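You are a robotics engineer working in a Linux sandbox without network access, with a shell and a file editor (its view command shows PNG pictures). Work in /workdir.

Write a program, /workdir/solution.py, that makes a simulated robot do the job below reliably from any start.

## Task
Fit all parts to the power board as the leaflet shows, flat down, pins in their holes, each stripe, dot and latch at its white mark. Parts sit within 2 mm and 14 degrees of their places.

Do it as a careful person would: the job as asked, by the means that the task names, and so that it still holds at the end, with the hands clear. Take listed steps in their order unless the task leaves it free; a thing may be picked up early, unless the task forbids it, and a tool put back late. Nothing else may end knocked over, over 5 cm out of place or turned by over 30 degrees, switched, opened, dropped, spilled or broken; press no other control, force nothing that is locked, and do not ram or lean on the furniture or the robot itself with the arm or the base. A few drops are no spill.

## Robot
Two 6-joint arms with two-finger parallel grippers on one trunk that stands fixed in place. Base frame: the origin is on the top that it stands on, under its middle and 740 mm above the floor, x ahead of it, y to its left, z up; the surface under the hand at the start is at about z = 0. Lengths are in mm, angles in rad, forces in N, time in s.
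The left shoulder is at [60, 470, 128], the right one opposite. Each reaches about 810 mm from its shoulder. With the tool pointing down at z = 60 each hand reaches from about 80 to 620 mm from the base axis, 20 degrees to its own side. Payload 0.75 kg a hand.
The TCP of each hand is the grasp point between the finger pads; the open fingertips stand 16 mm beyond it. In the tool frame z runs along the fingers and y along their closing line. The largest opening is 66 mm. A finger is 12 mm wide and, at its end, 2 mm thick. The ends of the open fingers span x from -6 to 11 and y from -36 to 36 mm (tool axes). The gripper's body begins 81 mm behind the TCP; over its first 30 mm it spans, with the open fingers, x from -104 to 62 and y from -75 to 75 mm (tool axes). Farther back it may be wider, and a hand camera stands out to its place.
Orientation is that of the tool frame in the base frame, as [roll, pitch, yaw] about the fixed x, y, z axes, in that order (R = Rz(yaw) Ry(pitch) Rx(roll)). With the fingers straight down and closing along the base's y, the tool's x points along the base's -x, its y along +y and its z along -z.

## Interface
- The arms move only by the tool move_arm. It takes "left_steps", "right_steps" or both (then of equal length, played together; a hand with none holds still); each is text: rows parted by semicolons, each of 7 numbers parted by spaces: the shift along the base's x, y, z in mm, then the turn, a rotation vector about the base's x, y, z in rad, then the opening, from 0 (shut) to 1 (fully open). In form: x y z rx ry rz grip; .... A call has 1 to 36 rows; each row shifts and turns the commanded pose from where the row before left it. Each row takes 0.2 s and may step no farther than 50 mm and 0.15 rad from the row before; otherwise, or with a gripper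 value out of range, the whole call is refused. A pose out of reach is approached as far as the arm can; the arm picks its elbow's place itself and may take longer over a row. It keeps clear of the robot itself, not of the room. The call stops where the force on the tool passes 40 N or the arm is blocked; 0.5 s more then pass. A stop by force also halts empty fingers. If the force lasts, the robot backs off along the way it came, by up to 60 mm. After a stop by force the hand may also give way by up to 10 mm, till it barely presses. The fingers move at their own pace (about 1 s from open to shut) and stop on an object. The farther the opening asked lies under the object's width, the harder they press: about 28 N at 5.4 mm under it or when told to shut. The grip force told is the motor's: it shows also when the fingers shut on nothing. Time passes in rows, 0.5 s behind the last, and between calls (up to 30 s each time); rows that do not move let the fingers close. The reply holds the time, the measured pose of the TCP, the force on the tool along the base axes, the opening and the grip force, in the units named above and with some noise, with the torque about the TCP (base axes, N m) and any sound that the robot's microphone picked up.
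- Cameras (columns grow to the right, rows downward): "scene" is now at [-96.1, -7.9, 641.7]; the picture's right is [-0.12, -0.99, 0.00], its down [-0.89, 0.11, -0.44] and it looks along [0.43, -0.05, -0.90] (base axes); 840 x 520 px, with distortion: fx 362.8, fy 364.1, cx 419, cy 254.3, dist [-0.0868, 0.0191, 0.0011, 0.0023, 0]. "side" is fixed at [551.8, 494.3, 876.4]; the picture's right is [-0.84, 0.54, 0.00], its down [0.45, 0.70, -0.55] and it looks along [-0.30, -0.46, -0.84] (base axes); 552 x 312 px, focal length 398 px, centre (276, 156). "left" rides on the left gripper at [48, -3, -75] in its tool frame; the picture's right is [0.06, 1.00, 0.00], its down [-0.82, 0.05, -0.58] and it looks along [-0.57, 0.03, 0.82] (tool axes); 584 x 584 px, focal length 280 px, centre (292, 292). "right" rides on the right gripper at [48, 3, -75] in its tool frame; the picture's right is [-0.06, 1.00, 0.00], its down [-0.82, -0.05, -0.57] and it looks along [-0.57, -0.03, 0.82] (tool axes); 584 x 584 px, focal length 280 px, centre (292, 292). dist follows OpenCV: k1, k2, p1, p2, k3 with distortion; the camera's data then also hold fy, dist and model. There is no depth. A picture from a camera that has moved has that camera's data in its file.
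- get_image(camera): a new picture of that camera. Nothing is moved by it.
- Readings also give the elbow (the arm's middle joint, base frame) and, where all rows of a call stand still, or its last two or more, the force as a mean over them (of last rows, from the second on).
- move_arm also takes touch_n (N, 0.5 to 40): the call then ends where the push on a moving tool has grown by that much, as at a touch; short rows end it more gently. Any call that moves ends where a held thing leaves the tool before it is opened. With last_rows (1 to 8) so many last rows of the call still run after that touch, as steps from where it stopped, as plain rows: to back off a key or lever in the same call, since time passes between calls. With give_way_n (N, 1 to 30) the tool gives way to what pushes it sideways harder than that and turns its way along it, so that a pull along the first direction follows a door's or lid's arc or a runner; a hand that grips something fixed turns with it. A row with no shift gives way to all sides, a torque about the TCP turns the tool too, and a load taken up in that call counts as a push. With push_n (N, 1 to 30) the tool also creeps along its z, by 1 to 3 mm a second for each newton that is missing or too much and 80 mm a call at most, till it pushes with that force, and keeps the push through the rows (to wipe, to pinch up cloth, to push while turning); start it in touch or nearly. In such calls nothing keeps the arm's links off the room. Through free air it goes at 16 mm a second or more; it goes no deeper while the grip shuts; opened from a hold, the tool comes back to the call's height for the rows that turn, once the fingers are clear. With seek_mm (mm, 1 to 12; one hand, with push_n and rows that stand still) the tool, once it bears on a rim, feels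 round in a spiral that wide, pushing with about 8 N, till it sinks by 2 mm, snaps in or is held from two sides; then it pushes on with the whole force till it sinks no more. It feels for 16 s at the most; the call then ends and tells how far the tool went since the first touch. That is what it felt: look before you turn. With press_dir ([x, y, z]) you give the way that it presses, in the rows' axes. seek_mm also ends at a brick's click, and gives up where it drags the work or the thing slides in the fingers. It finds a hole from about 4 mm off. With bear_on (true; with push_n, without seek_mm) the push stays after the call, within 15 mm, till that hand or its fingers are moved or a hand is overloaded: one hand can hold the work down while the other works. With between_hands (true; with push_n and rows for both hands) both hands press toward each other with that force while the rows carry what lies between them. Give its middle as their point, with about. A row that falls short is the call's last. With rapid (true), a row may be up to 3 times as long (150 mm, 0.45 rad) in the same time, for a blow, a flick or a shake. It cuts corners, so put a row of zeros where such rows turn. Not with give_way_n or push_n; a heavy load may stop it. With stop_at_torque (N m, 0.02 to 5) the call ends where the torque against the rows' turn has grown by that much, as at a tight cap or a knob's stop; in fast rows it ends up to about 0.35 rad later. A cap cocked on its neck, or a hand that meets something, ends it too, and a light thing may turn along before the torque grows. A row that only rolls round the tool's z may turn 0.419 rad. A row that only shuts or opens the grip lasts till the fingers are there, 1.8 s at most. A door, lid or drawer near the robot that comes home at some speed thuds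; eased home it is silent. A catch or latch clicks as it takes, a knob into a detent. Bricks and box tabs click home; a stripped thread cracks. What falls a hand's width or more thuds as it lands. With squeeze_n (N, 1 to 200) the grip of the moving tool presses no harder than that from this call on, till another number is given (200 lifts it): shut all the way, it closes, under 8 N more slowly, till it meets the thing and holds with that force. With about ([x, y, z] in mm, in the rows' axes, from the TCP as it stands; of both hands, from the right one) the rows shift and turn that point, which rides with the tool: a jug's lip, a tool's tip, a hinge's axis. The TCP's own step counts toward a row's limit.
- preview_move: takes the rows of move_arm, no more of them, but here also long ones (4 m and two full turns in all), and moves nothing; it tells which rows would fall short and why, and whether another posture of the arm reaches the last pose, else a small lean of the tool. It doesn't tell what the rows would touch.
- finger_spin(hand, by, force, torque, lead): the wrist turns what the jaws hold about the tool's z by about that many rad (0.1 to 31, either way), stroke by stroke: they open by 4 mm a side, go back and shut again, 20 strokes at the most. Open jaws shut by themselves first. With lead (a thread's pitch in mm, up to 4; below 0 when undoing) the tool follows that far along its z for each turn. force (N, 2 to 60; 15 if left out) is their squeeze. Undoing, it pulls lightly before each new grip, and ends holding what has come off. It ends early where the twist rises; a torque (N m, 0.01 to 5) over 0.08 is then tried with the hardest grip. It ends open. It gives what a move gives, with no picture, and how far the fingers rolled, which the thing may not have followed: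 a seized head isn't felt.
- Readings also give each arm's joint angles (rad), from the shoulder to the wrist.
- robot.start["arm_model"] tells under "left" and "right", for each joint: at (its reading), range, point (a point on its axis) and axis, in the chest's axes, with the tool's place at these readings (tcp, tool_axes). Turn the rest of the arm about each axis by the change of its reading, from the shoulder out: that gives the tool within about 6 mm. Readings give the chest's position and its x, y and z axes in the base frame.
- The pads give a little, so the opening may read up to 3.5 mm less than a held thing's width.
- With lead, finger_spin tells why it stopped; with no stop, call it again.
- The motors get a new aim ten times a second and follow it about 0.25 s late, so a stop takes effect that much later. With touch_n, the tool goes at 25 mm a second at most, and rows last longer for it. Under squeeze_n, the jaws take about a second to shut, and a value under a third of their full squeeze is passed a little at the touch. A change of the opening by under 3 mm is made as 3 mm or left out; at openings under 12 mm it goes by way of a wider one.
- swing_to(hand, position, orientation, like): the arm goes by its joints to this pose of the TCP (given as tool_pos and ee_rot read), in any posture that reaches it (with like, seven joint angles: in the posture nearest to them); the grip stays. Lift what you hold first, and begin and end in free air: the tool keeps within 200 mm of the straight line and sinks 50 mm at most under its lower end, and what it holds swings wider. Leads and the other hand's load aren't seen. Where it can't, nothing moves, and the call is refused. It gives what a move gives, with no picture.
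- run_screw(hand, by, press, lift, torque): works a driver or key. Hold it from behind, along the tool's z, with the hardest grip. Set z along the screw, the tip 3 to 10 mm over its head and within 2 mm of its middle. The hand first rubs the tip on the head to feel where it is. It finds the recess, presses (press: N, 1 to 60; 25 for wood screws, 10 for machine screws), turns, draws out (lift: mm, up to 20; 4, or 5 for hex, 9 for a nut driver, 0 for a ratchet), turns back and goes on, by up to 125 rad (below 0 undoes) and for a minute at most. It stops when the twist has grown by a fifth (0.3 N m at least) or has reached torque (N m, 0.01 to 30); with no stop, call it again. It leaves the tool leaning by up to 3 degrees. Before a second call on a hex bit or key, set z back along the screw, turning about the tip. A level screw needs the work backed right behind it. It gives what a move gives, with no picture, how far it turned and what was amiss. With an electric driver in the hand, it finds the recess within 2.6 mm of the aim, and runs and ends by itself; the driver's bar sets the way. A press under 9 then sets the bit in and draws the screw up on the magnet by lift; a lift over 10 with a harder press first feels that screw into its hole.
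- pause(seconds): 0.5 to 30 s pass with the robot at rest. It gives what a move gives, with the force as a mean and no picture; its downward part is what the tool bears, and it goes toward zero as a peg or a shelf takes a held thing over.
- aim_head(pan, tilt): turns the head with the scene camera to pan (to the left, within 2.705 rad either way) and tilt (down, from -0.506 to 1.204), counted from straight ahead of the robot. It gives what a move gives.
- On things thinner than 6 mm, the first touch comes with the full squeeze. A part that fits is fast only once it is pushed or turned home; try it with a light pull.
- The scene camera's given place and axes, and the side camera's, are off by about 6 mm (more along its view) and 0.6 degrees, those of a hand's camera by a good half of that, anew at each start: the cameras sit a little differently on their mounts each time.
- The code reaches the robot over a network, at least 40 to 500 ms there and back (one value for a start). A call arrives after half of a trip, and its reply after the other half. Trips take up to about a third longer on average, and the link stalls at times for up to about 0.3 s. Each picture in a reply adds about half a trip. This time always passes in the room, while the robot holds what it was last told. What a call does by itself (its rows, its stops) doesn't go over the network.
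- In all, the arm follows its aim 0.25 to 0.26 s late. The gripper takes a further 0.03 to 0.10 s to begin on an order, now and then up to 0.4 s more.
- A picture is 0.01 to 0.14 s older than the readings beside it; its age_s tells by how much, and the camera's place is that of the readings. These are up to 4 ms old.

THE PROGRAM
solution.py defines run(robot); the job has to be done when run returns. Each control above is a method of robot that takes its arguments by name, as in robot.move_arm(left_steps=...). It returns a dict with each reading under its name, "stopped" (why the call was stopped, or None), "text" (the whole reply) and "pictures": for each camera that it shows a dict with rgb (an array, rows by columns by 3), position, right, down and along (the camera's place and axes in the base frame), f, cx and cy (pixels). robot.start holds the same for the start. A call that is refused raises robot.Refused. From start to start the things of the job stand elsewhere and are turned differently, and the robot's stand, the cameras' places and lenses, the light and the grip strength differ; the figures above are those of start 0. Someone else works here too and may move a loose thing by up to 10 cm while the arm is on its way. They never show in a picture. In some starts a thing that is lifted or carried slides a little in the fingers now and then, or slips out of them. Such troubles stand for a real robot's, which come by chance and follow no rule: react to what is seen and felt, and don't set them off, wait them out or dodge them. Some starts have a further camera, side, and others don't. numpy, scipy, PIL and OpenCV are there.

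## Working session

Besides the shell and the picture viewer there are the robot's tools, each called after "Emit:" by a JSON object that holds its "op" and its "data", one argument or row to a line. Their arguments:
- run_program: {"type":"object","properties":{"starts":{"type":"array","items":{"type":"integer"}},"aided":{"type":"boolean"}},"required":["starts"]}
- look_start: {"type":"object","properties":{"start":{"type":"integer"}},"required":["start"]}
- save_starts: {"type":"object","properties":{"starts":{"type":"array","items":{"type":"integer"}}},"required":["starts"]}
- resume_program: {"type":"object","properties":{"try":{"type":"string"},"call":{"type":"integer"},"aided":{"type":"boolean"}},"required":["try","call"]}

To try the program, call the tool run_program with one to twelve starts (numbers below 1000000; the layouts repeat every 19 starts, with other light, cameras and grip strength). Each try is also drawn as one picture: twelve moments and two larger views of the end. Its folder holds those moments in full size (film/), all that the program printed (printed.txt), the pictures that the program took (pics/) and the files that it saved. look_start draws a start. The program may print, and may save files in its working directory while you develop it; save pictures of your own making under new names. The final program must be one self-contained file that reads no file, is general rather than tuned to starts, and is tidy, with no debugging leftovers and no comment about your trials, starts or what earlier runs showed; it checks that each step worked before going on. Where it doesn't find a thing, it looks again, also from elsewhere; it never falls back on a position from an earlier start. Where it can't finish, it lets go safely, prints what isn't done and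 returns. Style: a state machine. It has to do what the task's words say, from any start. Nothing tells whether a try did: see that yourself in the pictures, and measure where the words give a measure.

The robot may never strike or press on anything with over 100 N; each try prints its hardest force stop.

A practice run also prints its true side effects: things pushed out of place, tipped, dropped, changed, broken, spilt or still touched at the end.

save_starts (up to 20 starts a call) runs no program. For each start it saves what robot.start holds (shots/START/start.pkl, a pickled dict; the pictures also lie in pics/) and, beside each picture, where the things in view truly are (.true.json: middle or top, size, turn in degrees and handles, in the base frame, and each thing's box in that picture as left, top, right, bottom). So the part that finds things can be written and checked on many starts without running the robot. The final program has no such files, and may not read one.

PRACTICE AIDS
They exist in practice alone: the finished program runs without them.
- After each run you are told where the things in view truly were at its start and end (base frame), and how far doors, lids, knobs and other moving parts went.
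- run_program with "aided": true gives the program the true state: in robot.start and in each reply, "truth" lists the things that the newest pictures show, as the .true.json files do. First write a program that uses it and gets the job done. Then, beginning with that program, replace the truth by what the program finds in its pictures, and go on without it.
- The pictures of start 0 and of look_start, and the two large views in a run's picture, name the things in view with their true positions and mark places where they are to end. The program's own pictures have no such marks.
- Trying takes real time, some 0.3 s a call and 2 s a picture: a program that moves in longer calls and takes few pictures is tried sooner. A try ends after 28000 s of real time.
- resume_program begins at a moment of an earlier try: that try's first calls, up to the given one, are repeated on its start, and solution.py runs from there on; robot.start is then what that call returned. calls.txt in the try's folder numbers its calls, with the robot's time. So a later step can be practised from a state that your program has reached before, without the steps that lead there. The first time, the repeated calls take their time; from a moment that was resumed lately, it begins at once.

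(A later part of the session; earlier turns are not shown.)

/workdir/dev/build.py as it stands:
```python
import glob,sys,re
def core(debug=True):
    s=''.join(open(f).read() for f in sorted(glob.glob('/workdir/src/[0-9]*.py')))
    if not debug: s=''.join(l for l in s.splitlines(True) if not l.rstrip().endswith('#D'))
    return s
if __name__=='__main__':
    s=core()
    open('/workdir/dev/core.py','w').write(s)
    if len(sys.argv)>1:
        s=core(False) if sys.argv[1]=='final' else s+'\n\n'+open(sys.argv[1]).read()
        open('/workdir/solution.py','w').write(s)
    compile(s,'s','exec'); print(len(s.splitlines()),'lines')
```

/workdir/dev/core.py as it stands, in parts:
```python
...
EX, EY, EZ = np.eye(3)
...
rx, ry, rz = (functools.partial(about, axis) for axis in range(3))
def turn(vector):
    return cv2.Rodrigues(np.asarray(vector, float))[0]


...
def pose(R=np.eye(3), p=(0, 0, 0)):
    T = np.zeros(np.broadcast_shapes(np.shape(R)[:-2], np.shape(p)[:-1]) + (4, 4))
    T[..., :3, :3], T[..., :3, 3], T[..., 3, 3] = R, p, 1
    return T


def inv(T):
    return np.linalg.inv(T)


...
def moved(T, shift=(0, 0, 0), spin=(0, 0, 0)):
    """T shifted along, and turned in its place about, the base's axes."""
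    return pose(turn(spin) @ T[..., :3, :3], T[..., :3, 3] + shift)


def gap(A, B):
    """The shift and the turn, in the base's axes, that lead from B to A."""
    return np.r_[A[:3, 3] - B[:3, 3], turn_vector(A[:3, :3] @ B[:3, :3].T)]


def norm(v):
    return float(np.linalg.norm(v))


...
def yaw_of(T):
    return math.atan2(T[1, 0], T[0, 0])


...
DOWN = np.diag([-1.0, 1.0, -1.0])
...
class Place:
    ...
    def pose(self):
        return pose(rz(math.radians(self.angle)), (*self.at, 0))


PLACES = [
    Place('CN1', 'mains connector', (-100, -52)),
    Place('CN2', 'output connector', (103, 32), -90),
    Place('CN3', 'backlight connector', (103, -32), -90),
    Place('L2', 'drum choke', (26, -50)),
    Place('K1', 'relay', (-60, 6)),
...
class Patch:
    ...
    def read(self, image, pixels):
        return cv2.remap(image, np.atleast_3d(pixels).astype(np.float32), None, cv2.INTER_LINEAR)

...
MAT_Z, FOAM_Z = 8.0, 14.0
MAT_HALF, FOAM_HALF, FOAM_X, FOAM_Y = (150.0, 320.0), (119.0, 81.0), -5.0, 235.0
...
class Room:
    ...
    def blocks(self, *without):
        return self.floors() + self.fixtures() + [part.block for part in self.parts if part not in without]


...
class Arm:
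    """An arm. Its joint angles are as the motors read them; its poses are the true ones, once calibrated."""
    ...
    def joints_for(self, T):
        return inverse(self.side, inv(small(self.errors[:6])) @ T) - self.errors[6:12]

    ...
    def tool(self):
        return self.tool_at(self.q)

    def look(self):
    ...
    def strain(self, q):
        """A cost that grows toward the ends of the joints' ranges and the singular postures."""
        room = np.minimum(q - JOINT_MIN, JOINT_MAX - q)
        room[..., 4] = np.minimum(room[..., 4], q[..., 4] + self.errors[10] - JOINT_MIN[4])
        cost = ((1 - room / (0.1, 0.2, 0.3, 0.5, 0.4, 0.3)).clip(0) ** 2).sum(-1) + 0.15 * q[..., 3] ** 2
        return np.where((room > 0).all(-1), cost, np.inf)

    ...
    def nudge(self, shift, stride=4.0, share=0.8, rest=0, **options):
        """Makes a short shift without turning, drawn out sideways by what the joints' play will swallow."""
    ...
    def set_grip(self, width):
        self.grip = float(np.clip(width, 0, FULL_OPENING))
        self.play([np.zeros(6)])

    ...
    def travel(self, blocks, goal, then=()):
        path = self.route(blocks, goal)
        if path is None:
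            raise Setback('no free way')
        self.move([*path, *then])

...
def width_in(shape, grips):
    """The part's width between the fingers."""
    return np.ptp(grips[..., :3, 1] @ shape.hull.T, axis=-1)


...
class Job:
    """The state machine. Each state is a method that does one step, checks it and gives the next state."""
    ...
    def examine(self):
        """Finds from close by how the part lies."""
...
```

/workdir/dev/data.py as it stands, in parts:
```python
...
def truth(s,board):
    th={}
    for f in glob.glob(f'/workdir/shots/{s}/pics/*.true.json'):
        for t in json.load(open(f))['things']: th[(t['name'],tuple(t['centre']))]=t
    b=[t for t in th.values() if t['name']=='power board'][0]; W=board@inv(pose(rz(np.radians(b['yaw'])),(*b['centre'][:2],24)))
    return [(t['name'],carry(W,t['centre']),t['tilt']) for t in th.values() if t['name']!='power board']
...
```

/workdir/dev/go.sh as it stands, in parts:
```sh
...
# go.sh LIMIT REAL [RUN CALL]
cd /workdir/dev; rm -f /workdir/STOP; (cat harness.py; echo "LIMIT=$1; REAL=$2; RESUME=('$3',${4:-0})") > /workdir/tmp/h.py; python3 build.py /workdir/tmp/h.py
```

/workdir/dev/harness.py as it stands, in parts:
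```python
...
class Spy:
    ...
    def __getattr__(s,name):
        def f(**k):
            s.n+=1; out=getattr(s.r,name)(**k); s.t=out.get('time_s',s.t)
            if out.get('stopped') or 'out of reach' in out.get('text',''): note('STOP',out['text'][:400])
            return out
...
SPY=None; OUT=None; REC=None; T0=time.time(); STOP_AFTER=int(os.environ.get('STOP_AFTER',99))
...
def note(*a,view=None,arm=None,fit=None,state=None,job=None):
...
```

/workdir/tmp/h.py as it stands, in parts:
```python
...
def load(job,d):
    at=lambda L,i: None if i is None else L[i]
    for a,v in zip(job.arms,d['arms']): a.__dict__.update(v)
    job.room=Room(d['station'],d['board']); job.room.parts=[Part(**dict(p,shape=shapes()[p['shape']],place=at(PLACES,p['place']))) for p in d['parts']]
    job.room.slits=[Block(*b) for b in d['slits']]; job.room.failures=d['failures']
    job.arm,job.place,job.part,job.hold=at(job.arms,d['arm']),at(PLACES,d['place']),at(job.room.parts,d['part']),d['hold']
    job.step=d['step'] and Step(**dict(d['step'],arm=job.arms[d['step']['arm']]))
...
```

```bash
cd /workdir; ls runs/015_start2 runs/015_start2/film | head -40; head -c 5000 runs/015_start2/out.txt; nproc; free -g
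```

```text
runs/015_start2:
calls.txt
film
film.png
out.txt
pics
printed.txt
rec.pkl
solution.py

runs/015_start2/film:
00_0s.png
01_32s.png
02_57s.png
03_92s.png
04_151s.png
05_218s.png
06_277s.png
07_391s.png
08_484s.png
09_669s.png
10_793s.png
11_923s.png
0 == prepare  t=0 cpu=1 real=1
4 == calibrate  t=5 cpu=2 real=8
20 calibrated left [0.3 0.6 0.6 0.9 0.9 0.9 0.8 0.5]
51 calibrated right [0.3 0.6 0.6 0.9 0.9 0.9 0.8 0.5 0.5 0.5 0.6 0.6 0.5 0.5 0.8 0.7]
65 == survey  t=92 cpu=7 real=112
65 slits [-1.1  0.4] 0.17 0.45
65 slits [ 0.1 -0. ] 0.10 0.45
65 found large transformer [('large t', np.float64(3.6), array([483., 196.,  27.]))]
65 found relay [('relay', np.float64(2.9), array([265., 192.,  22.]))]
65 found backlight connector [('backlig', np.float64(4.5), array([ 185., -274.,    7.]))]
65 found small transformer [('small t', np.float64(4.1), array([383., 199.,  24.]))]
65 found bulk capacitor [('bulk ca', np.float64(3.3), array([497., 351.,  11.]))]
65 found line choke [('line ch', np.float64(4.0), array([350., 246.,  25.]))]
65 found heat sink [('heat si', np.float64(3.7), array([461., 364.,   7.])), ('heat si', np.float64(2.0), array([479.,  56.,  15.]))]
65 found film capacitor [('film ca', np.float64(2.5), array([350., 300.,  24.])), ('film ca', np.float64(1.7), array([237.,  16.,  14.]))]
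65 found output connector [('output ', np.float64(3.9), array([ 314., -270.,   20.]))]
65 found mains connector [('mains c', np.float64(4.2), array([199., 297.,  10.]))]
65 found drum choke [('drum ch', np.float64(3.4), array([213., 151.,  14.]))]
65 found small capacitor [('small c', np.float64(3.6), array([ 502., -315.,   15.])), ('small c', np.float64(3.1), array([ 207., -344.,    6.])), ('small c', np.float64(2.7), array([ 316., -177.,   25.])), ('small c', np.float64(2.4), array([ 351., -224.,   24.]))]
65 == choose  t=92 cpu=48 real=185
65 == examine CN1 t=92 cpu=48 real=185
72 examined mains connector q 4.7 last 4.7 tilt 17 [198.5 297.   10.7] moved [-0.   0.2  0.5] 4
72 == grasp CN1 t=136 cpu=50 real=229
72 plan left cost 2.1 final open 26.9 closing [-1.  0.  0.] tilt 7
74  sight q 4.6 [-0.  -0.2 -0.  -0.  -0.1 -0.2]
76  sight q 4.3 [-0.1 -0.1 -0.  -0.  -0.1  0.1]
78  arrived [ 1.3  0.1 -0.6] [0.2 0.6 0.1] dz 0.7 [ 0.8 -0.1  3.9]
79  sight q 4.3 [-0.2  0.1 -0.  -0.  -0.1  0. ]
80  shut 14.9 of 15.9 22.0
82  hold q 3.8 [-0.5 -0.2 -0.3 -0.  -0.6 -0. ] open 14.9
82 == carry CN1 t=151 cpu=50 real=250
82 carry cost 0.3 final [303.1 110.9  24. ]
83 == insert CN1 t=154 cpu=50 real=253
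84  board 47 [ 0.2 -0.3  0. ]
84  hold q 2.3 [-0.   0.  -0.  -0.  -0.4  0.1] open 14.9
84   slip? q 2.3 0.9929965688162369 [ 0.1  0.  -0.3  0.1 -0.7  0.2]
84  miss [-3.1 -0.4 39.7  0.3  0.   0.1] [-3.5  7.4 -0.9]
86  board 34 [ 0.   0.3 -0. ]
86  hold q 2.3 [-0.   0.   0.   0.  -0.1  0. ] open 14.9
86  miss [ 2.9  0.2 15.2 -0.3 -0.3  0.2] [ 0.5 -0.9  3.5]
88  board 28 [ 0.1 -0.1  0. ]
88  hold q 1.7 [-0.  -0.  -0.   0.  -0.3 -0. ] open 14.9
88   slip? q 1.7 0.9898986928362542 [ 0.  -0.  -0.2  0.2 -0.6  0. ]
88  miss [ 1.3  1.9  8.6 -0.3 -0.3  0.2] [ 1.1 -1.4  3.4]
90  board 24 [-0.3  0.2  0. ]
90  hold q 1.9 [ 0.   0.   0.   0.  -0.1  0.1] open 14.9
90  miss [-0.1  0.1  1.5 -0.  -0.2  0.2] [-0.9  1.5  2.4]
90 in after 0
93  let go 23.0 [-0.6  0.1 -6. ] lift [-0.4 -0.6 -1.4 -0.4 -0.  -0. ]
94 == check CN1 t=166 cpu=50 real=274
97 CHECK CN1 q 2.7 [ 0.9 -0.6 -0.4  0.1 -0.7  0.2]
97 == choose CN1 t=170 cpu=51 real=280
97 == examine CN2 t=170 cpu=51 real=280
104 examined output connector q 3.8 last 4.0 tilt 2 [ 313.9 -269.5   20.6] moved [-0.1  0.   0.3] 1
104 == grasp CN2 t=184 cpu=53 real=297
104 plan right cost 0.1 final open 23.0 closing [-0. -1.  0.] tilt 2
106  sight q 4.8 [ 0.2  0.  -0.   0.   0.  -0. ]
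108  sight q 4.6 [-0.2 -0.2  0.   0.  -0.   0. ]
110  arrived [ 0.3  1.4 -0.4] [-0.1  0.2 -0.1] dz 0.5 [1.  0.5 3.8]
111  sight q 4.6 [ 0.3  0.1 -0.   0.1 -0.  -0. ]
112  shut 11.3 of 11.9 22.0
114  hold q 4.0 [ 0.2  0.1  0.1 -0.   0.2  0.5] open 11.3
114 == carry CN2 t=203 cpu=53 real=322
114 carry cost 0.0 final [387.8 -91.8  24. ]
115 STOP time_s: 206.0
left_tool_pos: [363.8, 439.2, 303.1]
left_ee_rot: [3.135, 0.093, 3.044]
left_wrist_force: [0.9, 1.4, 0.1]
left_torque: [-0.04, 0.07, -0.05]
left_opening: 23.0
left_grip_force: 0.1
left_joint angles: [0.106, -0.213, 0.0, 1.555, -0.007, 1.707, 0.007]
left_elbow: [54.9, 471.1, 433.9]
right_tool_pos: [337.8, -232.5, 82.7]
right_ee_rot: [3.119, -0.04, -0.757]
right_wrist_force: [2.9, 3.3,
115 SETBACK carry stopped in row 6 (right hand): the held thing left the tool; the commanded pose is now the measured one
115 == recover CN2 t=206 cpu=53 real=328
116 == choose CN2 t=208 cpu=53 real=330
116 == examine CN2 t=208 cpu=53 real=330
122 examined output connector q -0.6 last 1.6 tilt 89 [ 302.8 -289.1   58.6] moved [ -6.6 -20.6   7.1] 91
122 == search CN2 t=218 cpu=54 real=341
128 found output connector [('small c', np.float64(4.0), array([ 505., -333.,    5.])), ('small c', np.float64(3.2), array([ 347., -245.,   24.]))]
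161 found output connector []
161 SETBACK search the output connector is not to be seen
161 == recover CN2 t=277 cpu=59 real=407
161 == choose CN2 t=277 cpu=59 real=407
161 == search CN2 t=277 cpu=59 real=407
194 found outp2
               total        used        free      shared  buff/cache   available
Mem:               3           0           3           0           0           3
Swap:              0           0           0
```

View /workdir/start0/pics/000_scene.png

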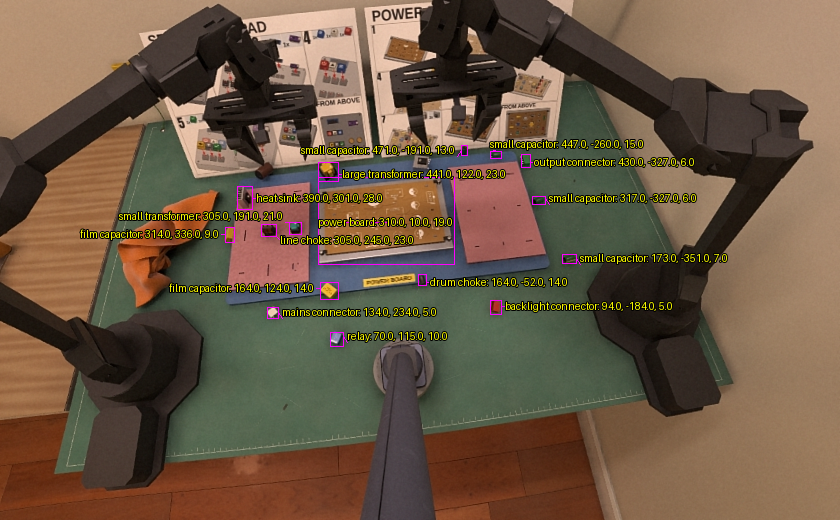

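```bash
cd /workdir; sed -n 100,120p runs/015_start2/calls.txt | cut -c1-330; ls runs/015_start2/pics | head -3; cat runs/015_start2/printed.txt | head -30; ls shots/2/pics; python3 -c "
import json,glob
d=json.load(open(glob.glob('/workdir/shots/2/pics/*scene.true.json')[0])); print(d.keys()); print(d['things'][0]); print(d['things'][3])"
```

```text
100 177.6 s get_image
101 179.9 s move_arm
102 180.2 s get_image
103 184.2 s move_arm
104 184.5 s get_image
105 194.2 s move_arm
106 194.5 s get_image
107 196.2 s move_arm
108 196.6 s get_image
109 198.1 s move_arm
110 199.4 s move_arm
111 199.7 s get_image
112 201.1 s move_arm
113 203.1 s move_arm
114 203.4 s get_image
115 206.0 s move_arm
116 207.8 s move_arm
117 209.3 s move_arm
118 209.7 s get_image
119 213.0 s move_arm
120 213.3 s get_image
000_left.json
000_left.png
000_right.json
fitted 1 setbacks 17 cpu 76
000_left.json
000_left.png
000_left.true.json
000_right.json
000_right.png
000_right.true.json
000_scene.json
000_scene.png
000_scene.true.json
000_side.json
000_side.png
000_side.true.json
dict_keys(['time_s', 'things'])
{'name': 'power board', 'centre': [360.0, 10.0, 19.0], 'size': [268.0, 178.0, 21.0], 'yaw': -90.0, 'tilt': 0, 'foot_top_z': [8.0, 29.0], 'box': [311, 238, 470, 332]}
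{'name': 'backlight connector', 'centre': [188.0, -274.0, 5.0], 'size': [20.0, 12.0, 18.0], 'yaw': -131.0, 'tilt': 70, 'foot_top_z': [-4.0, 14.0], 'box': [560, 349, 576, 365]}
```

```bash
cd /workdir/dev; export PYTHONPATH=.:$PYTHONPATH; cat > ../tmp/u1.py <<'E'
from data import *
import sys
for s in range(1,19):
    try: parts=pickle.load(open(f'/workdir/tmp/parts{s}.pkl','rb')); st=pickle.load(open(f'/workdir/tmp/st{s}.pkl','rb'))
    except Exception as e: continue
    for p in parts:
        if isinstance(p,(tuple,list)): kind,T=p[0],p[1]
        elif isinstance(p,dict): kind,T=p['shape'],p['pose']
        else: kind,T=p.shape.kind,p.pose
        L=inv(st)@T; side=1 if L[1,3]>0 else -1; c=L[:3,3]-(FOAM_X,side*FOAM_Y,FOAM_Z)
        if T[2,2]>0.9 and abs(c[0])<119 and abs(c[1])<81:
            print(s,kind.ljust(20),side,c.round(1),'yaw %.0f tilt %.0f'%(np.degrees(yaw_of(L)),np.degrees(np.arccos(T[2,2]))))
E
python3 ../tmp/u1.py | sort -k2,3 -k1n | awk '{print}' | head -120
```

```text
7 bulk capacitor       1 [84.2  0.9  0.5] yaw -91 tilt 1
8 bulk capacitor       1 [37.9  2.7  0. ] yaw 118 tilt 1
15 bulk capacitor       1 [83.8  0.6  0.4] yaw -91 tilt 1
17 drum choke           -1 [-84.8  54.1  -0.8] yaw -65 tilt 1
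1 film capacitor       1 [-0.8 54.3  0.2] yaw 180 tilt 1
2 film capacitor       1 [-1.5 52.9  0.2] yaw 180 tilt 0
4 film capacitor       1 [ 0.6 53.3 -0.7] yaw 179 tilt 0
5 film capacitor       1 [-0.4 53.5 -0.1] yaw 180 tilt 1
16 film capacitor       1 [-0.7 53.8  0.1] yaw -180 tilt 1
17 film capacitor       1 [ 0.1 54.6 -0.2] yaw -180 tilt 1
3 heat sink            -1 [88.2 54.2 -0.4] yaw -90 tilt 0
4 heat sink            -1 [87.4 53.3  0.1] yaw -90 tilt 0
7 heat sink            -1 [86.  54.2  0.5] yaw -89 tilt 1
7 heat sink            1 [84.  57.1 -0.1] yaw 0 tilt 1
8 heat sink            -1 [93.7 51.7 -1.9] yaw 90 tilt 1
11 heat sink            1 [85.4 55.9  0. ] yaw -0 tilt 1
12 heat sink            -1 [87.7 53.3 -0.3] yaw -90 tilt 0
14 heat sink            1 [84.8 57.4 -0.2] yaw 0 tilt 1
16 heat sink            1 [84.4 56.1  0.8] yaw -0 tilt 0
8 large transformer    1 [ 84.  -54.8   0.2] yaw -90 tilt 1
14 large transformer    1 [ 84.9 -53.2   0.4] yaw -90 tilt 0
17 large transformer    1 [ 84.8 -53.3  -0. ] yaw -90 tilt 1
1 line choke           1 [-1.3  0.3  0.5] yaw -90 tilt 1
2 line choke           1 [-1.  -1.   0.8] yaw 90 tilt 1
3 line choke           1 [0.3 0.2 1. ] yaw -90 tilt 1
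4 line choke           1 [ 0.5 -0.7  0.1] yaw 91 tilt 0
6 line choke           1 [-0.2  1.3  0.6] yaw -91 tilt 2
7 line choke           1 [-1.2 -0.1  0.8] yaw -89 tilt 2
11 line choke           1 [ 0.8 -1.1  1. ] yaw -91 tilt 2
13 line choke           1 [-1.3 -0.1  0.5] yaw 90 tilt 0
14 line choke           1 [65.6  0.7  0.8] yaw -46 tilt 0
17 line choke           1 [-0.1  0.9  0.4] yaw -90 tilt 1
18 line choke           1 [0.1 0.3 0.1] yaw 90 tilt 0
17 mains connector      1 [-69.2 -57.4  -0.2] yaw 179 tilt 1
18 mains connector      1 [-84.7  54.2  -1. ] yaw -89 tilt 3
1 output connector     -1 [ 84.6 -53.8  -0.7] yaw -90 tilt 1
2 output connector     -1 [-37.  -46.5  -0.5] yaw -11 tilt 0
2 relay                1 [-85.8 -55.6  -0.5] yaw 1 tilt 1
2 small capacitor      -1 [-0.  -2.2 -0.5] yaw -19 tilt 4
2 small capacitor      -1 [-34.6  46.   -0.4] yaw 1 tilt 1
3 small capacitor      -1 [ 61.  -59.5   0.5] yaw -102 tilt 3
3 small capacitor      -1 [53.6 49.4  0.2] yaw -174 tilt 4
4 small capacitor      -1 [ 0.5 -1.7 -0.7] yaw -3 tilt 2
5 small capacitor      -1 [ 43.1 -48.8  -0.2] yaw -45 tilt 1
6 small capacitor      -1 [ 0.4 52.7 -1.2] yaw -91 tilt 4
6 small capacitor      -1 [ 60.3 -60.2  -0.7] yaw 176 tilt 8
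11 small capacitor      -1 [-36.4 -59.1  -0.6] yaw 0 tilt 2
13 small capacitor      -1 [-35.   -0.8   0.3] yaw 29 tilt 2
13 small capacitor      -1 [44.9 67.7 -0.3] yaw 179 tilt 1
14 small capacitor      -1 [ 13.8 -48.4  -1.2] yaw 132 tilt 3
14 small capacitor      -1 [58.  49.7 -0.6] yaw -153 tilt 2
15 small capacitor      -1 [-37.7 -61.5  -0.6] yaw -32 tilt 3
16 small capacitor      -1 [-0.  53.7 -1. ] yaw -92 tilt 1
17 small capacitor      -1 [ 0.7 54.8 -0.9] yaw -89 tilt 1
17 small capacitor      -1 [-49.7 -45.2  -0.5] yaw 163 tilt 1
17 small capacitor      -1 [81.4  5.  -3.4] yaw -1 tilt 9
1 small transformer    1 [-30.  -57.2   0.7] yaw -123 tilt 1
2 small transformer    1 [ 32.1 -48.9   0.7] yaw -90 tilt 1
5 small transformer    1 [ -0.8 -54.4   0. ] yaw 90 tilt 0
6 small transformer    1 [103.2 -48.7   0.2] yaw -58 tilt 1
7 small transformer    1 [ 59.8 -73.6  -0.1] yaw -0 tilt 4
11 small transformer    1 [ 74.3 -58.2   0.6] yaw -111 tilt 2
```

```bash
cd /workdir/dev
python3 - <<'E'
s=open('harness.py').read()
s=s.replace("note('STOP',out['text'][:400])","note('STOP',str(out.get('stopped'))[:150],'REACH' if 'out of reach' in out['text'] else '')")
s=s.replace("s.n+=1; out=getattr(s.r,name)(**k);","s.n+=1; out=getattr(s.r,name)(**k); s.truth=out.get('truth') or getattr(s,'truth0',None); s.truth0=s.truth;")
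open('harness.py','w').write(s)
s=open('go.sh').read()
s=s.replace('''${4:-0})")''','''${4:-0})"; cat ${5:-/dev/null})''')
open('go.sh','w').write(s)
E
cat go.sh
cat > e1.py <<'E'
def tr(tag,job):
    arm=job.arm; v=arm.look(); r=SPY.get_image(camera='scene')
    T={t['name']:t for t in SPY.truth}
    note(tag,arm.tool[:3,3],arm.reply[arm.name+'_wrist_force'],arm.reply[arm.name+'_torque'],arm.opening,[(n,T[n]['centre'],T[n]['tilt']) for n in ('power board',job.part.shape.kind,'small capacitor') if n in T])
old_line=Arm.line
def patched(self):
    job=self; state={'n':0}
    def line(arm,goal,*a,**k):
        if job.hold is not None and state['n']==0:
            state['n']=1; tr('shut',job); start=arm.tool; foot=job.part.pose[:3,3]; x=start[:3,0]; y=start[:3,1]
            for ang in (0.1,0.2,0.3,0.4,0.0):
                edge=foot-5*y*np.sign(np.cross(x,y)[2])
                G=pose(turn(ang*x),edge)@pose(p=-edge)@start
                old_line(arm,G); tr('rock %.1f'%ang,job)
            for h in (5,10,20):
                old_line(arm,moved(start,h*EZ)); tr('lift %d'%h,job)
            raise SystemExit
        return old_line(arm,goal,*a,**k)
    Arm.line=line
    return old_grasp(self)
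old_grasp=Job.grasp; patched.__name__='grasp'; Job.grasp=patched
E
./go.sh 17 1500 015_start2 104 e1.py
```

```text
#!/bin/bash
# go.sh LIMIT REAL [RUN CALL]
cd /workdir/dev; rm -f /workdir/STOP; (cat harness.py; echo "LIMIT=$1; REAL=$2; RESUME=('$3',${4:-0})"; cat ${5:-/dev/null}) > /workdir/tmp/h.py; python3 build.py /workdir/tmp/h.py
2282 lines
```

Emit:
{"op": "resume_program", "data": {
  "try": "015_start2",
  "call": 104,
  "aided": true
}}

```text
start 2: the program ran to its end; ended at 287 s after 96 calls; force stops 1, the hardest at 41 N; side effects: pb output is still touched; picture: runs/016_start2/film.png
truly, at the start (base frame, mm): power board middle [360.0, 10.0, 19.0], turned -90.0 degrees; mains connector middle [204.0, 296.0, 8.0], turned -104.0 degrees; output connector middle [318.0, -269.0, 19.0], turned -11.0 degrees; backlight connector middle [188.0, -274.0, 5.0], turned -131.0 degrees; relay middle [270.0, 191.0, 20.0], turned 0.0 degrees; drum choke middle [218.0, 148.0, 14.0], turned 170.0 degrees; film capacitor middle [240.0, 16.0, 14.0], turned 80.0 degrees; film capacitor middle [355.0, 299.0, 22.0], turned 0.0 degrees; line choke middle [355.0, 245.0, 23.0], turned -90.0 degrees; small transformer middle [388.0, 197.0, 21.0], turned -90.0 degrees; large transformer middle [488.0, 194.0, 24.0], turned 108.0 degrees; small capacitor middle [209.0, -346.0, 7.0], turned -77.0 degrees; small capacitor middle [321.0, -178.0, 23.0], turned 0.0 degrees; small capacitor middle [355.0, -225.0, 22.0], turned 0.0 degrees; small capacitor middle [506.0, -316.0, 13.0], turned -175.0 degrees; heat sink middle [466.0, 361.0, 9.0], turned -24.0 degrees
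truly, at the end (base frame, mm): power board middle [359.0, 11.0, 23.0], turned -90.0 degrees; mains connector middle [309.0, 110.0, 32.0], turned -90.0 degrees; output connector middle [317.0, -268.0, 28.0], turned -11.0 degrees; backlight connector middle [188.0, -274.0, 5.0], turned -131.0 degrees; relay middle [270.0, 192.0, 22.0], turned 0.0 degrees; drum choke middle [218.0, 149.0, 17.0], turned 170.0 degrees; film capacitor middle [239.0, 17.0, 18.0], turned 79.0 degrees; film capacitor middle [355.0, 300.0, 22.0], turned 0.0 degrees; line choke middle [355.0, 246.0, 24.0], turned -90.0 degrees; small transformer middle [388.0, 198.0, 23.0], turned -90.0 degrees; large transformer middle [488.0, 194.0, 26.0], turned 108.0 degrees; small capacitor middle [209.0, -346.0, 7.0], turned -77.0 degrees; small capacitor middle [320.0, -177.0, 31.0], turned 0.0 degrees; small capacitor middle [354.0, -224.0, 31.0], turned 0.0 degrees; small capacitor middle [506.0, -317.0, 13.0], turned -175.0 degrees; heat sink middle [466.0, 361.0, 9.0], turned -24.0 degrees
fitted 1 setbacks 2 cpu 4
```

```bash
cd /workdir; cat runs/016_start2/out.txt | cut -c1-330
```

```text
104 == grasp CN2 t=184 cpu=2 real=154
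104 plan right cost 0.1 final open 23.0 closing [-0. -1.  0.] tilt 2
106  sight q 4.8 [-0.  0. -0.  0. -0.  0.]
108  sight q 4.5 [ 0.  -0.   0.   0.  -0.  -0.1]
110  arrived [-0.3  0.1 -1. ] [-0.3  0.1  0.4] dz 1.0 [0.9 0.9 3.6]
111  sight q 4.5 [0.2 0.2 0.  0.  0.  0.2]
112  shut 11.3 of 11.9 22.0
114 shut [ 311.4 -267.2   35.2] [-0.7 -1.7  3.8] [ 0.1 -0.1 -0. ] 11.3 [('power board', [360.0, 10.0, 19.0], 0), ('output connector', [318.0, -269.0, 19.0], 0), ('small capacitor', [506.0, -316.0, 13.0], 4)]
117 rock 0.1 [ 311.1 -268.7   35.8] [ 7.   8.1 -6.9] [-0.2  0.   0. ] 11.3 [('power board', [360.0, 10.0, 19.0], 0), ('output connector', [318.0, -269.0, 19.0], 2), ('small capacitor', [506.0, -316.0, 13.0], 4)]
120 rock 0.2 [ 311.  -270.4   36.3] [ 9.4 10.8 -7.3] [-0.3  0.1  0. ] 11.7 [('power board', [360.0, 10.0, 19.0], 0), ('output connector', [318.0, -269.0, 19.0], 3), ('small capacitor', [506.0, -316.0, 13.0], 4)]
123 rock 0.3 [ 310.6 -271.9   36.4] [ 11.6  13.  -10.2] [-0.1  0.1  0.1] 12.2 [('power board', [360.0, 10.0, 19.0], 0), ('output connector', [318.0, -270.0, 19.0], 3), ('small capacitor', [506.0, -316.0, 13.0], 4)]
126 rock 0.4 [ 310.2 -279.6   42.2] [-0.1  1.3  9.5] [ 0.3  0.  -0.2] 7.0 [('power board', [360.0, 10.0, 19.0], 0), ('output connector', [318.0, -269.0, 19.0], 0), ('small capacitor', [506.0, -316.0, 13.0], 3)]
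127 STOP stopped in row 1 (right hand): the held thing left the tool; the commanded pose is now the measured one 
127 SETBACK grasp stopped in row 1 (right hand): the held thing left the tool; the commanded pose is now the measured one
127 == recover CN2 t=210 cpu=2 real=200
129 == choose CN2 t=214 cpu=2 real=202
129 == examine CN2 t=214 cpu=2 real=202
135 examined output connector q 3.9 last 3.7 tilt 0 [ 314.  -269.5   20.3] moved [-0.3 -0.2  0.4] 2
135 == grasp CN2 t=224 cpu=3 real=212
135 plan right cost 0.1 final open 36.9 closing [-1.  0.  0.] tilt 0
137  sight q 4.0 [-0.1 -0.   0.   0.1 -0.  -0.2]
139  sight q 3.9 [-0.2  0.2 -0.   0.1 -0.  -0.2]
141  arrived [ 0.7 -0.6 -0.1] [-0.1 -0.  -0.4] dz 0.1 [0.1 1.  4.2]
142  sight q 3.8 [ 0.4  0.1 -0.   0.1  0.  -0. ]
143  shut 25.0 of 25.9 22.7
145 shut [ 314.2 -267.7   33.1] [2.8 1.  8.7] [-0.2  0.2 -0. ] 25.0 [('power board', [360.0, 10.0, 19.0], 0), ('output connector', [318.0, -269.0, 19.0], 0), ('small capacitor', [506.0, -316.0, 13.0], 3)]
148 rock 0.1 [ 312.7 -267.3   34.2] [ 9.6  6.3 -5.3] [0.  0.4 0. ] 25.6 [('power board', [360.0, 10.0, 19.0], 0), ('output connector', [318.0, -269.0, 19.0], 1), ('small capacitor', [506.0, -316.0, 13.0], 3)]
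151 rock 0.2 [ 311.5 -267.1   35.5] [ 8.1  4.5 -0.5] [ 0.   0.4 -0. ] 26.3 [('power board', [360.0, 10.0, 19.0], 0), ('output connector', [318.0, -269.0, 19.0], 1), ('small capacitor', [506.0, -316.0, 13.0], 3)]
154 rock 0.3 [ 309.7 -266.7   36.1] [5.6 3.2 2.7] [-0.1  0.4 -0.1] 26.5 [('power board', [360.0, 10.0, 19.0], 0), ('output connector', [318.0, -269.0, 19.0], 1), ('small capacitor', [506.0, -316.0, 13.0], 3)]
157 rock 0.4 [ 301.6 -263.    39.2] [-6.4 -0.5 14.1] [-0.5 -0.1 -0.1] 18.5 [('power board', [360.0, 10.0, 19.0], 0), ('output connector', [318.0, -269.0, 19.0], 1), ('small capacitor', [506.0, -316.0, 13.0], 3)]
158 STOP stopped in row 5 (right hand): the force on the tool passed its limit at 41 N (the readings are from after the stop); the commanded pose is now the me 
158 SETBACK grasp stopped in row 5 (right hand): the force on the tool passed its limit at 41 N (the readings are from after the stop); the commanded pose is now the measured one
158 == recover CN2 t=245 cpu=3 real=251
160 == choose CN2 t=248 cpu=3 real=254
160 == examine CN2 t=248 cpu=3 real=254
166 examined output connector q 4.1 last 3.9 tilt 1 [ 313.9 -269.4   20.6] moved [0.  0.1 1.3] 1
166 == grasp CN2 t=258 cpu=4 real=264
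166 plan right cost 0.1 final open 22.9 closing [0. 1. 0.] tilt 1
168  sight q 4.9 [ 0.1 -0.1  0.  -0.  -0.   0.1]
170  sight q 4.7 [ 0.2 -0.  -0.  -0.1 -0.  -0.1]
172  arrived [-0.6 -1.9  0.4] [-0.   0.4  0.2] dz -0.4 [0.8 1.5 3.4]
173  sight q 4.6 [-0.3  0.1 -0.  -0.  -0.   0.1]
174  shut 11.2 of 11.9 22.1
176 shut [ 317.9 -269.    35. ] [2.3 4.5 5.5] [-0.1  0.1  0. ] 11.2 [('power board', [360.0, 10.0, 19.0], 0), ('output connector', [318.0, -269.0, 19.0], 1), ('small capacitor', [506.0, -316.0, 13.0], 4)]
179 rock 0.1 [ 317.9 -267.8   35. ] [-2.1 -1.7 -3.4] [ 0.5 -0.2 -0. ] 11.3 [('power board', [360.0, 10.0, 19.0], 0), ('output connector', [318.0, -269.0, 19.0], 2), ('small capacitor', [506.0, -316.0, 13.0], 3)]
182 rock 0.2 [ 318.1 -266.5   35. ] [-5.8 -4.6 -0.8] [ 0.4 -0.1 -0.1] 11.9 [('power board', [360.0, 10.0, 19.0], 0), ('output connector', [318.0, -269.0, 19.0], 2), ('small capacitor', [506.0, -316.0, 13.0], 3)]
185 rock 0.3 [ 318.6 -265.6   34.5] [-7.3 -8.4 -1.8] [ 0.3 -0.1  0. ] 12.2 [('power board', [360.0, 10.0, 19.0], 0), ('output connector', [318.0, -269.0, 19.0], 2), ('small capacitor', [506.0, -316.0, 13.0], 4)]
188 rock 0.4 [ 318.9 -264.4   34.3] [ -9.7 -13.9  -1.4] [ 0.2 -0.1  0. ] 12.6 [('power board', [360.0, 10.0, 19.0], 0), ('output connector', [318.0, -269.0, 19.0], 2), ('small capacitor', [506.0, -316.0, 13.0], 4)]
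191 rock 0.0 [ 317.9 -269.    37.4] [ 0.4 -2.9  4.4] [-0.4  0.2  0. ] 11.3 [('power board', [360.0, 10.0, 19.0], 0), ('output connector', [318.0, -269.0, 19.0], 1), ('small capacitor', [506.0, -316.0, 13.0], 4)]
194 lift 5 [ 318.2 -269.    39. ] [ -7.9  -9.4 -14.5] [-0.  -0.3  0.1] 11.2 [('power board', [360.0, 10.0, 19.0], 0), ('output connector', [318.0, -269.0, 20.0], 1), ('small capacitor', [506.0, -316.0, 13.0], 4)]
197 lift 10 [ 317.9 -268.6   42.1] [ -1.2  -6.2 -18.9] [ 0.1 -0.3 -0. ] 11.2 [('power board', [360.0, 10.0, 21.0], 0), ('output connector', [318.0, -269.0, 23.0], 1), ('small capacitor', [506.0, -316.0, 13.0], 3)]
200 lift 20 [ 317.1 -268.    46.9] [  3.6  -1.5 -22.1] [ 0.1 -0.3 -0.1] 11.2 [('power board', [359.0, 11.0, 23.0], 1), ('output connector', [317.0, -268.0, 28.0], 1), ('small capacitor', [506.0, -317.0, 13.0], 3)]
```

```bash
cd /workdir/dev; export PYTHONPATH=.:$PYTHONPATH
cat > ../tmp/u2.py <<'E'
from data import *
for s in range(19):
    th={}
    for f in glob.glob(f'/workdir/shots/{s}/pics/*.true.json'):
        for t in json.load(open(f))['things']: th[(t['name'],tuple(t['centre']))]=t
    b=[t for t in th.values() if t['name']=='power board'][0]
    if not os.path.exists(f'/workdir/tmp/st{s}.pkl'): cx,cy=b['centre'][:2]
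    else:
        st=pickle.load(open(f'/workdir/tmp/st{s}.pkl','rb')); cx=min((310,360),key=lambda v:abs(v-st[0,3])); cy=min((10,-40),key=lambda v:abs(v-st[1,3]))
    for t in th.values():
        x,y,z=t['centre']; side=1 if y>cy else -1; u,v=x-cx+5,y-cy-side*235
        if abs(u)<119 and abs(v)<81: print(t['name'].replace(' ','_').ljust(20),s,side,(u,v,z),t['yaw'],t['tilt'],t['foot_top_z'],t['size'])
E
python3 ../tmp/u2.py | sort -k1,1 -k2n
```

```text
drum_choke           17 -1 (-85.0, 54.0, 20.0) -90.0 0 [10.0, 30.0] [13.0, 13.0, 20.0]
film_capacitor       1 1 (0.0, 54.0, 22.0) 0.0 0 [10.0, 34.0] [26.0, 11.0, 24.0]
film_capacitor       2 1 (0.0, 54.0, 22.0) 0.0 0 [10.0, 34.0] [26.0, 11.0, 24.0]
film_capacitor       3 1 (38.0, 15.0, 20.0) 177.0 90 [14.0, 25.0] [26.0, 11.0, 24.0]
film_capacitor       4 1 (0.0, 54.0, 22.0) 0.0 0 [10.0, 34.0] [26.0, 11.0, 24.0]
film_capacitor       5 1 (0.0, 54.0, 22.0) 0.0 0 [10.0, 34.0] [26.0, 11.0, 24.0]
film_capacitor       9 1 (0.0, 54.0, 22.0) 0.0 0 [10.0, 34.0] [26.0, 11.0, 24.0]
film_capacitor       11 1 (-46.0, 77.0, 20.0) 93.0 90 [14.0, 25.0] [26.0, 11.0, 24.0]
film_capacitor       16 1 (0.0, 54.0, 22.0) 0.0 0 [10.0, 34.0] [26.0, 11.0, 24.0]
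film_capacitor       17 1 (0.0, 54.0, 22.0) 0.0 0 [10.0, 34.0] [26.0, 11.0, 24.0]
heat_sink            0 1 (85.0, 56.0, 28.0) 0.0 0 [10.0, 46.0] [34.0, 17.0, 37.0]
heat_sink            7 1 (85.0, 56.0, 28.0) 0.0 0 [10.0, 46.0] [34.0, 17.0, 37.0]
heat_sink            9 1 (85.0, 57.0, 28.0) 0.0 0 [10.0, 46.0] [34.0, 17.0, 37.0]
heat_sink            11 1 (85.0, 56.0, 28.0) 0.0 0 [10.0, 46.0] [34.0, 17.0, 37.0]
heat_sink            14 1 (85.0, 57.0, 28.0) 0.0 0 [10.0, 46.0] [34.0, 17.0, 37.0]
heat_sink            16 1 (85.0, 56.0, 28.0) 0.0 0 [10.0, 46.0] [34.0, 17.0, 37.0]
large_transformer    8 1 (85.0, -54.0, 25.0) -90.0 0 [10.0, 40.0] [32.0, 30.0, 30.0]
large_transformer    10 1 (85.0, -54.0, 25.0) -90.0 0 [10.0, 40.0] [32.0, 30.0, 30.0]
large_transformer    14 1 (85.0, -54.0, 25.0) -90.0 0 [10.0, 40.0] [32.0, 30.0, 30.0]
large_transformer    17 1 (85.0, -54.0, 25.0) -90.0 0 [10.0, 40.0] [32.0, 30.0, 30.0]
line_choke           0 1 (0.0, 0.0, 23.0) -90.0 0 [10.0, 36.0] [22.0, 17.0, 26.0]
line_choke           1 1 (0.0, 0.0, 23.0) -90.0 0 [10.0, 36.0] [22.0, 17.0, 26.0]
line_choke           2 1 (0.0, 0.0, 23.0) -90.0 0 [10.0, 36.0] [22.0, 17.0, 26.0]
line_choke           3 1 (0.0, 0.0, 23.0) -90.0 0 [10.0, 36.0] [22.0, 17.0, 26.0]
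line_choke           4 1 (0.0, 0.0, 23.0) -90.0 0 [10.0, 36.0] [22.0, 17.0, 26.0]
line_choke           6 1 (0.0, 0.0, 23.0) -90.0 0 [10.0, 36.0] [22.0, 17.0, 26.0]
line_choke           7 1 (0.0, 0.0, 23.0) -90.0 0 [10.0, 36.0] [22.0, 17.0, 26.0]
line_choke           9 1 (0.0, 0.0, 23.0) -90.0 0 [10.0, 36.0] [22.0, 17.0, 26.0]
line_choke           10 1 (0.0, 0.0, 23.0) -90.0 0 [10.0, 36.0] [22.0, 17.0, 26.0]
line_choke           11 1 (0.0, 0.0, 23.0) -90.0 0 [10.0, 36.0] [22.0, 17.0, 26.0]
line_choke           13 1 (0.0, 0.0, 23.0) -90.0 0 [10.0, 36.0] [22.0, 17.0, 26.0]
line_choke           14 1 (66.0, 0.0, 23.0) -46.0 0 [10.0, 37.0] [22.0, 17.0, 26.0]
line_choke           17 1 (0.0, 0.0, 23.0) -90.0 0 [10.0, 36.0] [22.0, 17.0, 26.0]
line_choke           18 1 (0.0, 0.0, 23.0) -90.0 0 [10.0, 36.0] [22.0, 17.0, 26.0]
mains_connector      16 1 (-116.0, -56.0, 19.0) 177.0 0 [10.0, 28.0] [16.0, 12.0, 18.0]
mains_connector      17 1 (-69.0, -59.0, 19.0) -180.0 0 [10.0, 28.0] [16.0, 12.0, 18.0]
mains_connector      18 1 (-84.0, 54.0, 18.0) -90.0 0 [10.0, 27.0] [16.0, 12.0, 18.0]
output_connector     1 -1 (86.0, -54.0, 18.0) -90.0 0 [10.0, 27.0] [26.0, 12.0, 18.0]
output_connector     2 -1 (-37.0, -44.0, 19.0) -11.0 0 [10.0, 28.0] [26.0, 12.0, 18.0]
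relay                2 1 (-85.0, -54.0, 20.0) 0.0 0 [10.0, 30.0] [19.0, 16.0, 20.0]
small_capacitor      2 -1 (-34.0, 47.0, 23.0) 0.0 0 [10.0, 36.0] [13.0, 13.0, 26.0]
small_capacitor      2 -1 (0.0, 0.0, 22.0) 0.0 0 [10.0, 35.0] [13.0, 13.0, 26.0]
small_capacitor      3 -1 (52.0, 50.0, 23.0) -174.0 0 [10.0, 36.0] [13.0, 13.0, 26.0]
small_capacitor      3 -1 (59.0, -59.0, 23.0) -106.0 0 [10.0, 36.0] [13.0, 13.0, 26.0]
small_capacitor      4 -1 (0.0, 0.0, 22.0) 0.0 0 [10.0, 35.0] [13.0, 13.0, 26.0]
small_capacitor      5 -1 (43.0, -48.0, 23.0) -45.0 0 [10.0, 36.0] [13.0, 13.0, 26.0]
small_capacitor      6 -1 (0.0, 54.0, 22.0) -90.0 0 [10.0, 35.0] [13.0, 13.0, 26.0]
small_capacitor      6 -1 (59.0, -61.0, 23.0) -180.0 0 [10.0, 36.0] [13.0, 13.0, 26.0]
small_capacitor      9 -1 (0.0, 0.0, 22.0) 0.0 0 [10.0, 35.0] [13.0, 13.0, 26.0]
small_capacitor      10 -1 (37.0, -44.0, 23.0) -180.0 0 [10.0, 36.0] [13.0, 13.0, 26.0]
small_capacitor      10 -1 (76.0, -45.0, 23.0) -143.0 0 [10.0, 36.0] [13.0, 13.0, 26.0]
small_capacitor      11 -1 (-37.0, -58.0, 23.0) 0.0 0 [10.0, 36.0] [13.0, 13.0, 26.0]
small_capacitor      13 -1 (-33.0, 0.0, 23.0) 31.0 0 [10.0, 35.0] [13.0, 13.0, 26.0]
small_capacitor      13 -1 (46.0, 68.0, 23.0) 180.0 0 [10.0, 36.0] [13.0, 13.0, 26.0]
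small_capacitor      14 -1 (14.0, -48.0, 23.0) 135.0 0 [10.0, 36.0] [13.0, 13.0, 26.0]
small_capacitor      14 -1 (58.0, 49.0, 23.0) -151.0 0 [10.0, 36.0] [13.0, 13.0, 26.0]
small_capacitor      15 -1 (-35.0, -58.0, 23.0) 0.0 0 [10.0, 36.0] [13.0, 13.0, 26.0]
small_capacitor      16 -1 (0.0, 54.0, 22.0) -90.0 0 [10.0, 35.0] [13.0, 13.0, 26.0]
small_capacitor      17 -1 (-50.0, -45.0, 23.0) -37.0 0 [10.0, 36.0] [13.0, 13.0, 26.0]
small_capacitor      17 -1 (0.0, 54.0, 22.0) -90.0 0 [10.0, 35.0] [13.0, 13.0, 26.0]
small_capacitor      17 -1 (83.0, 1.0, 23.0) 0.0 0 [10.0, 36.0] [13.0, 13.0, 26.0]
small_transformer    0 1 (0.0, -54.0, 21.0) 90.0 0 [10.0, 32.0] [20.0, 20.0, 22.0]
small_transformer    1 1 (-29.0, -57.0, 21.0) -123.0 0 [10.0, 33.0] [20.0, 20.0, 22.0]
small_transformer    2 1 (33.0, -48.0, 21.0) -90.0 1 [10.0, 33.0] [20.0, 20.0, 22.0]
small_transformer    5 1 (0.0, -54.0, 21.0) 90.0 0 [10.0, 32.0] [20.0, 20.0, 22.0]
small_transformer    6 1 (103.0, -50.0, 21.0) -54.0 0 [10.0, 33.0] [20.0, 20.0, 22.0]
small_transformer    7 1 (61.0, -73.0, 21.0) -1.0 0 [10.0, 33.0] [20.0, 20.0, 22.0]
small_transformer    9 1 (0.0, -54.0, 21.0) 90.0 0 [10.0, 32.0] [20.0, 20.0, 22.0]
small_transformer    11 1 (74.0, -58.0, 21.0) -110.0 0 [10.0, 33.0] [20.0, 20.0, 22.0]
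```

```bash
cd /workdir/dev
cat > e1.py <<'E'
def tr(tag,job,near):
    arm=job.arm; v=arm.look()
    T=[t for t in SPY.truth if t['name']==job.part.shape.kind]; t=min(T,key=lambda t:norm(np.array(t['centre'])-near)) if T else None
    note(tag,arm.tool[:3,3],arm.reply[arm.name+'_wrist_force'],np.array(arm.reply[arm.name+'_torque'])*100,arm.opening,t and (t['centre'],t['yaw'],t['tilt']),[t['centre'] for t in SPY.truth if t['name']=='power board'])
def take(job,near,closing,tip=2.5):
    job.part=min(job.room.parts,key=lambda p:norm(p.middle-near)); job.place=[p for p in PLACES if p.kind==job.part.shape.kind][0]
    job.examine(); part=job.part; arm=job.arm; c=part.pose[:3,3]
    Ts=[pose(rz(closing-np.pi/2+a)@DOWN,(c[0],c[1],14+tip+16))@pose(p=(-2.5,0,0)) for a in (0,np.pi)]
    G=min(Ts,key=lambda T:arm.strain(arm.joints_for(T)))
    arm.grip=width_in(part.shape,inv(part.pose)@G)+11
    arm.travel(job.room.blocks(),arm.joints_for(moved(G,40*EZ))); arm.line(moved(G,16*EZ))
    for h in (6,0): arm.nudge(gap(moved(G,h*EZ),arm.tool)[:3])
    arm.set_grip(0); return arm,part
def exp(job):
    near=np.array([321,-178,23.]); arm,part=take(job,near,0); tr('shut',job,near)
    start=arm.tool; foot=part.pose[:3,3]; x=start[:3,0]
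    try:
        for ang,h in ((0,3),(0.15,3),(-0.15,3),(0.25,3),(-0.25,4),(0.3,5),(-0.3,6),(0,6),(0,12),(0,20)):
            arm.line(moved(pose(turn(ang*x),foot)@pose(p=-foot)@start,h*EZ)); tr('rock %.2f %d'%(ang,h),job,near)
    except Setback as e: note('SB',e)
    raise SystemExit
exp.__name__='grasp'; Job.grasp=exp
E
./go.sh 17 1500 015_start2 104 e1.py
```

```text
2283 lines
```

Emit:
{"op": "resume_program", "data": {
  "try": "015_start2",
  "call": 104,
  "aided": true
}}

```text
start 2: the program ran to its end; ended at 227 s after 32 calls; force stops 0; side effects: pb small b is still touched; picture: runs/017_start2/film.png
truly, at the start (base frame, mm): power board middle [360.0, 10.0, 19.0], turned -90.0 degrees; mains connector middle [204.0, 296.0, 8.0], turned -104.0 degrees; output connector middle [318.0, -269.0, 19.0], turned -11.0 degrees; backlight connector middle [188.0, -274.0, 5.0], turned -131.0 degrees; relay middle [270.0, 191.0, 20.0], turned 0.0 degrees; drum choke middle [218.0, 148.0, 14.0], turned 170.0 degrees; film capacitor middle [240.0, 16.0, 14.0], turned 80.0 degrees; film capacitor middle [355.0, 299.0, 22.0], turned 0.0 degrees; line choke middle [355.0, 245.0, 23.0], turned -90.0 degrees; small transformer middle [388.0, 197.0, 21.0], turned -90.0 degrees; large transformer middle [488.0, 194.0, 24.0], turned 108.0 degrees; small capacitor middle [209.0, -346.0, 7.0], turned -77.0 degrees; small capacitor middle [321.0, -178.0, 23.0], turned 0.0 degrees; small capacitor middle [355.0, -225.0, 22.0], turned 0.0 degrees; small capacitor middle [506.0, -316.0, 13.0], turned -175.0 degrees; heat sink middle [466.0, 361.0, 9.0], turned -24.0 degrees
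truly, at the end (base frame, mm): power board middle [360.0, 10.0, 19.0], turned -90.0 degrees; mains connector middle [310.0, 109.0, 28.0], turned -90.0 degrees; output connector middle [318.0, -269.0, 19.0], turned -11.0 degrees; backlight connector middle [188.0, -274.0, 5.0], turned -131.0 degrees; relay middle [270.0, 191.0, 20.0], turned 0.0 degrees; drum choke middle [218.0, 148.0, 14.0], turned 170.0 degrees; film capacitor middle [240.0, 16.0, 14.0], turned 80.0 degrees; film capacitor middle [355.0, 299.0, 22.0], turned 0.0 degrees; line choke middle [355.0, 245.0, 23.0], turned -90.0 degrees; small transformer middle [388.0, 197.0, 21.0], turned -90.0 degrees; large transformer middle [488.0, 194.0, 24.0], turned 108.0 degrees; small capacitor middle [209.0, -346.0, 7.0], turned -77.0 degrees; small capacitor middle [321.0, -178.0, 24.0], turned 0.0 degrees; small capacitor middle [355.0, -225.0, 22.0], turned 0.0 degrees; heat sink middle [466.0, 361.0, 9.0], turned -24.0 degrees; heat sink middle [485.0, 55.0, 17.0], turned 95.0 degrees
fitted 1 setbacks 0 cpu 4
```

```bash
cd /workdir; cat runs/017_start2/out.txt | cut -c1-230
```

```text
104 == grasp CN2 t=184 cpu=2 real=2
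110 examined small capacitor q 3.1 last 2.6 tilt 1 [ 316.6 -176.8   24.4] moved [ 0.3  0.2 -0.2] 4
116 shut [ 316.8 -174.3   31.4] [-2.2 -1.3  2.4] [ 17. -15.   0.] 11.7 ([321.0, -178.0, 23.0], 0.0, 0) [[360.0, 10.0, 19.0]]
118 rock 0.00 3 [ 316.8 -174.4   32.2] [  1.    2.5 -15.7] [ 25. -16.  -4.] 11.7 ([321.0, -178.0, 23.0], 0.0, 1) [[360.0, 10.0, 19.0]]
120 rock 0.15 3 [ 314.3 -174.5   32.5] [10.6 10.6 -9.3] [-2. 30. -3.] 12.1 ([320.0, -178.0, 23.0], 0.0, 6) [[360.0, 10.0, 19.0]]
122 rock -0.15 3 [ 319.2 -174.8   33.9] [-6.4 -6.1 -6.3] [ 10. -42.  -2.] 12.2 ([322.0, -178.0, 23.0], 0.0, 5) [[360.0, 10.0, 19.0]]
124 rock 0.25 3 [ 312.1 -174.7   34.3] [ 6.9  6.9 -4.8] [-8. 33. -7.] 12.2 ([319.0, -178.0, 23.0], 0.0, 10) [[360.0, 10.0, 19.0]]
126 rock -0.25 4 [ 321.2 -175.2   34.7] [-6.2 -5.7 -4.5] [  2. -42.  -1.] 12.2 ([323.0, -178.0, 23.0], 0.0, 10) [[360.0, 10.0, 19.0]]
128 rock 0.30 5 [ 311.1 -175.2   35.2] [ 6.6  6.3 -6.1] [-14.  37.  -4.] 12.2 ([319.0, -178.0, 23.0], 0.0, 12) [[360.0, 10.0, 19.0]]
130 rock -0.30 6 [ 322.5 -175.6   35.5] [-6.6 -7.8 -7.2] [ -3. -48.  -4.] 12.4 ([323.0, -178.0, 23.0], 1.0, 12) [[360.0, 10.0, 19.0]]
132 rock 0.00 6 [ 317.2 -175.1   37.2] [ 8.   3.8 -6.3] [-13.  28.  -5.] 11.9 ([321.0, -178.0, 24.0], 0.0, 2) [[360.0, 10.0, 19.0]]
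134 rock 0.00 12 [ 316.6 -174.9   38.9] [  3.1  -1.8 -19.3] [ 25. -14.  -2.] 11.9 ([321.0, -178.0, 24.0], 0.0, 0) [[360.0, 10.0, 19.0]]
136 rock 0.00 20 [ 316.5 -174.6   48.6] [  2.2   0.2 -18.2] [ 11. -22.  -1.] 11.9 ([321.0, -178.0, 24.0], 0.0, 1) [[360.0, 10.0, 19.0]]
```

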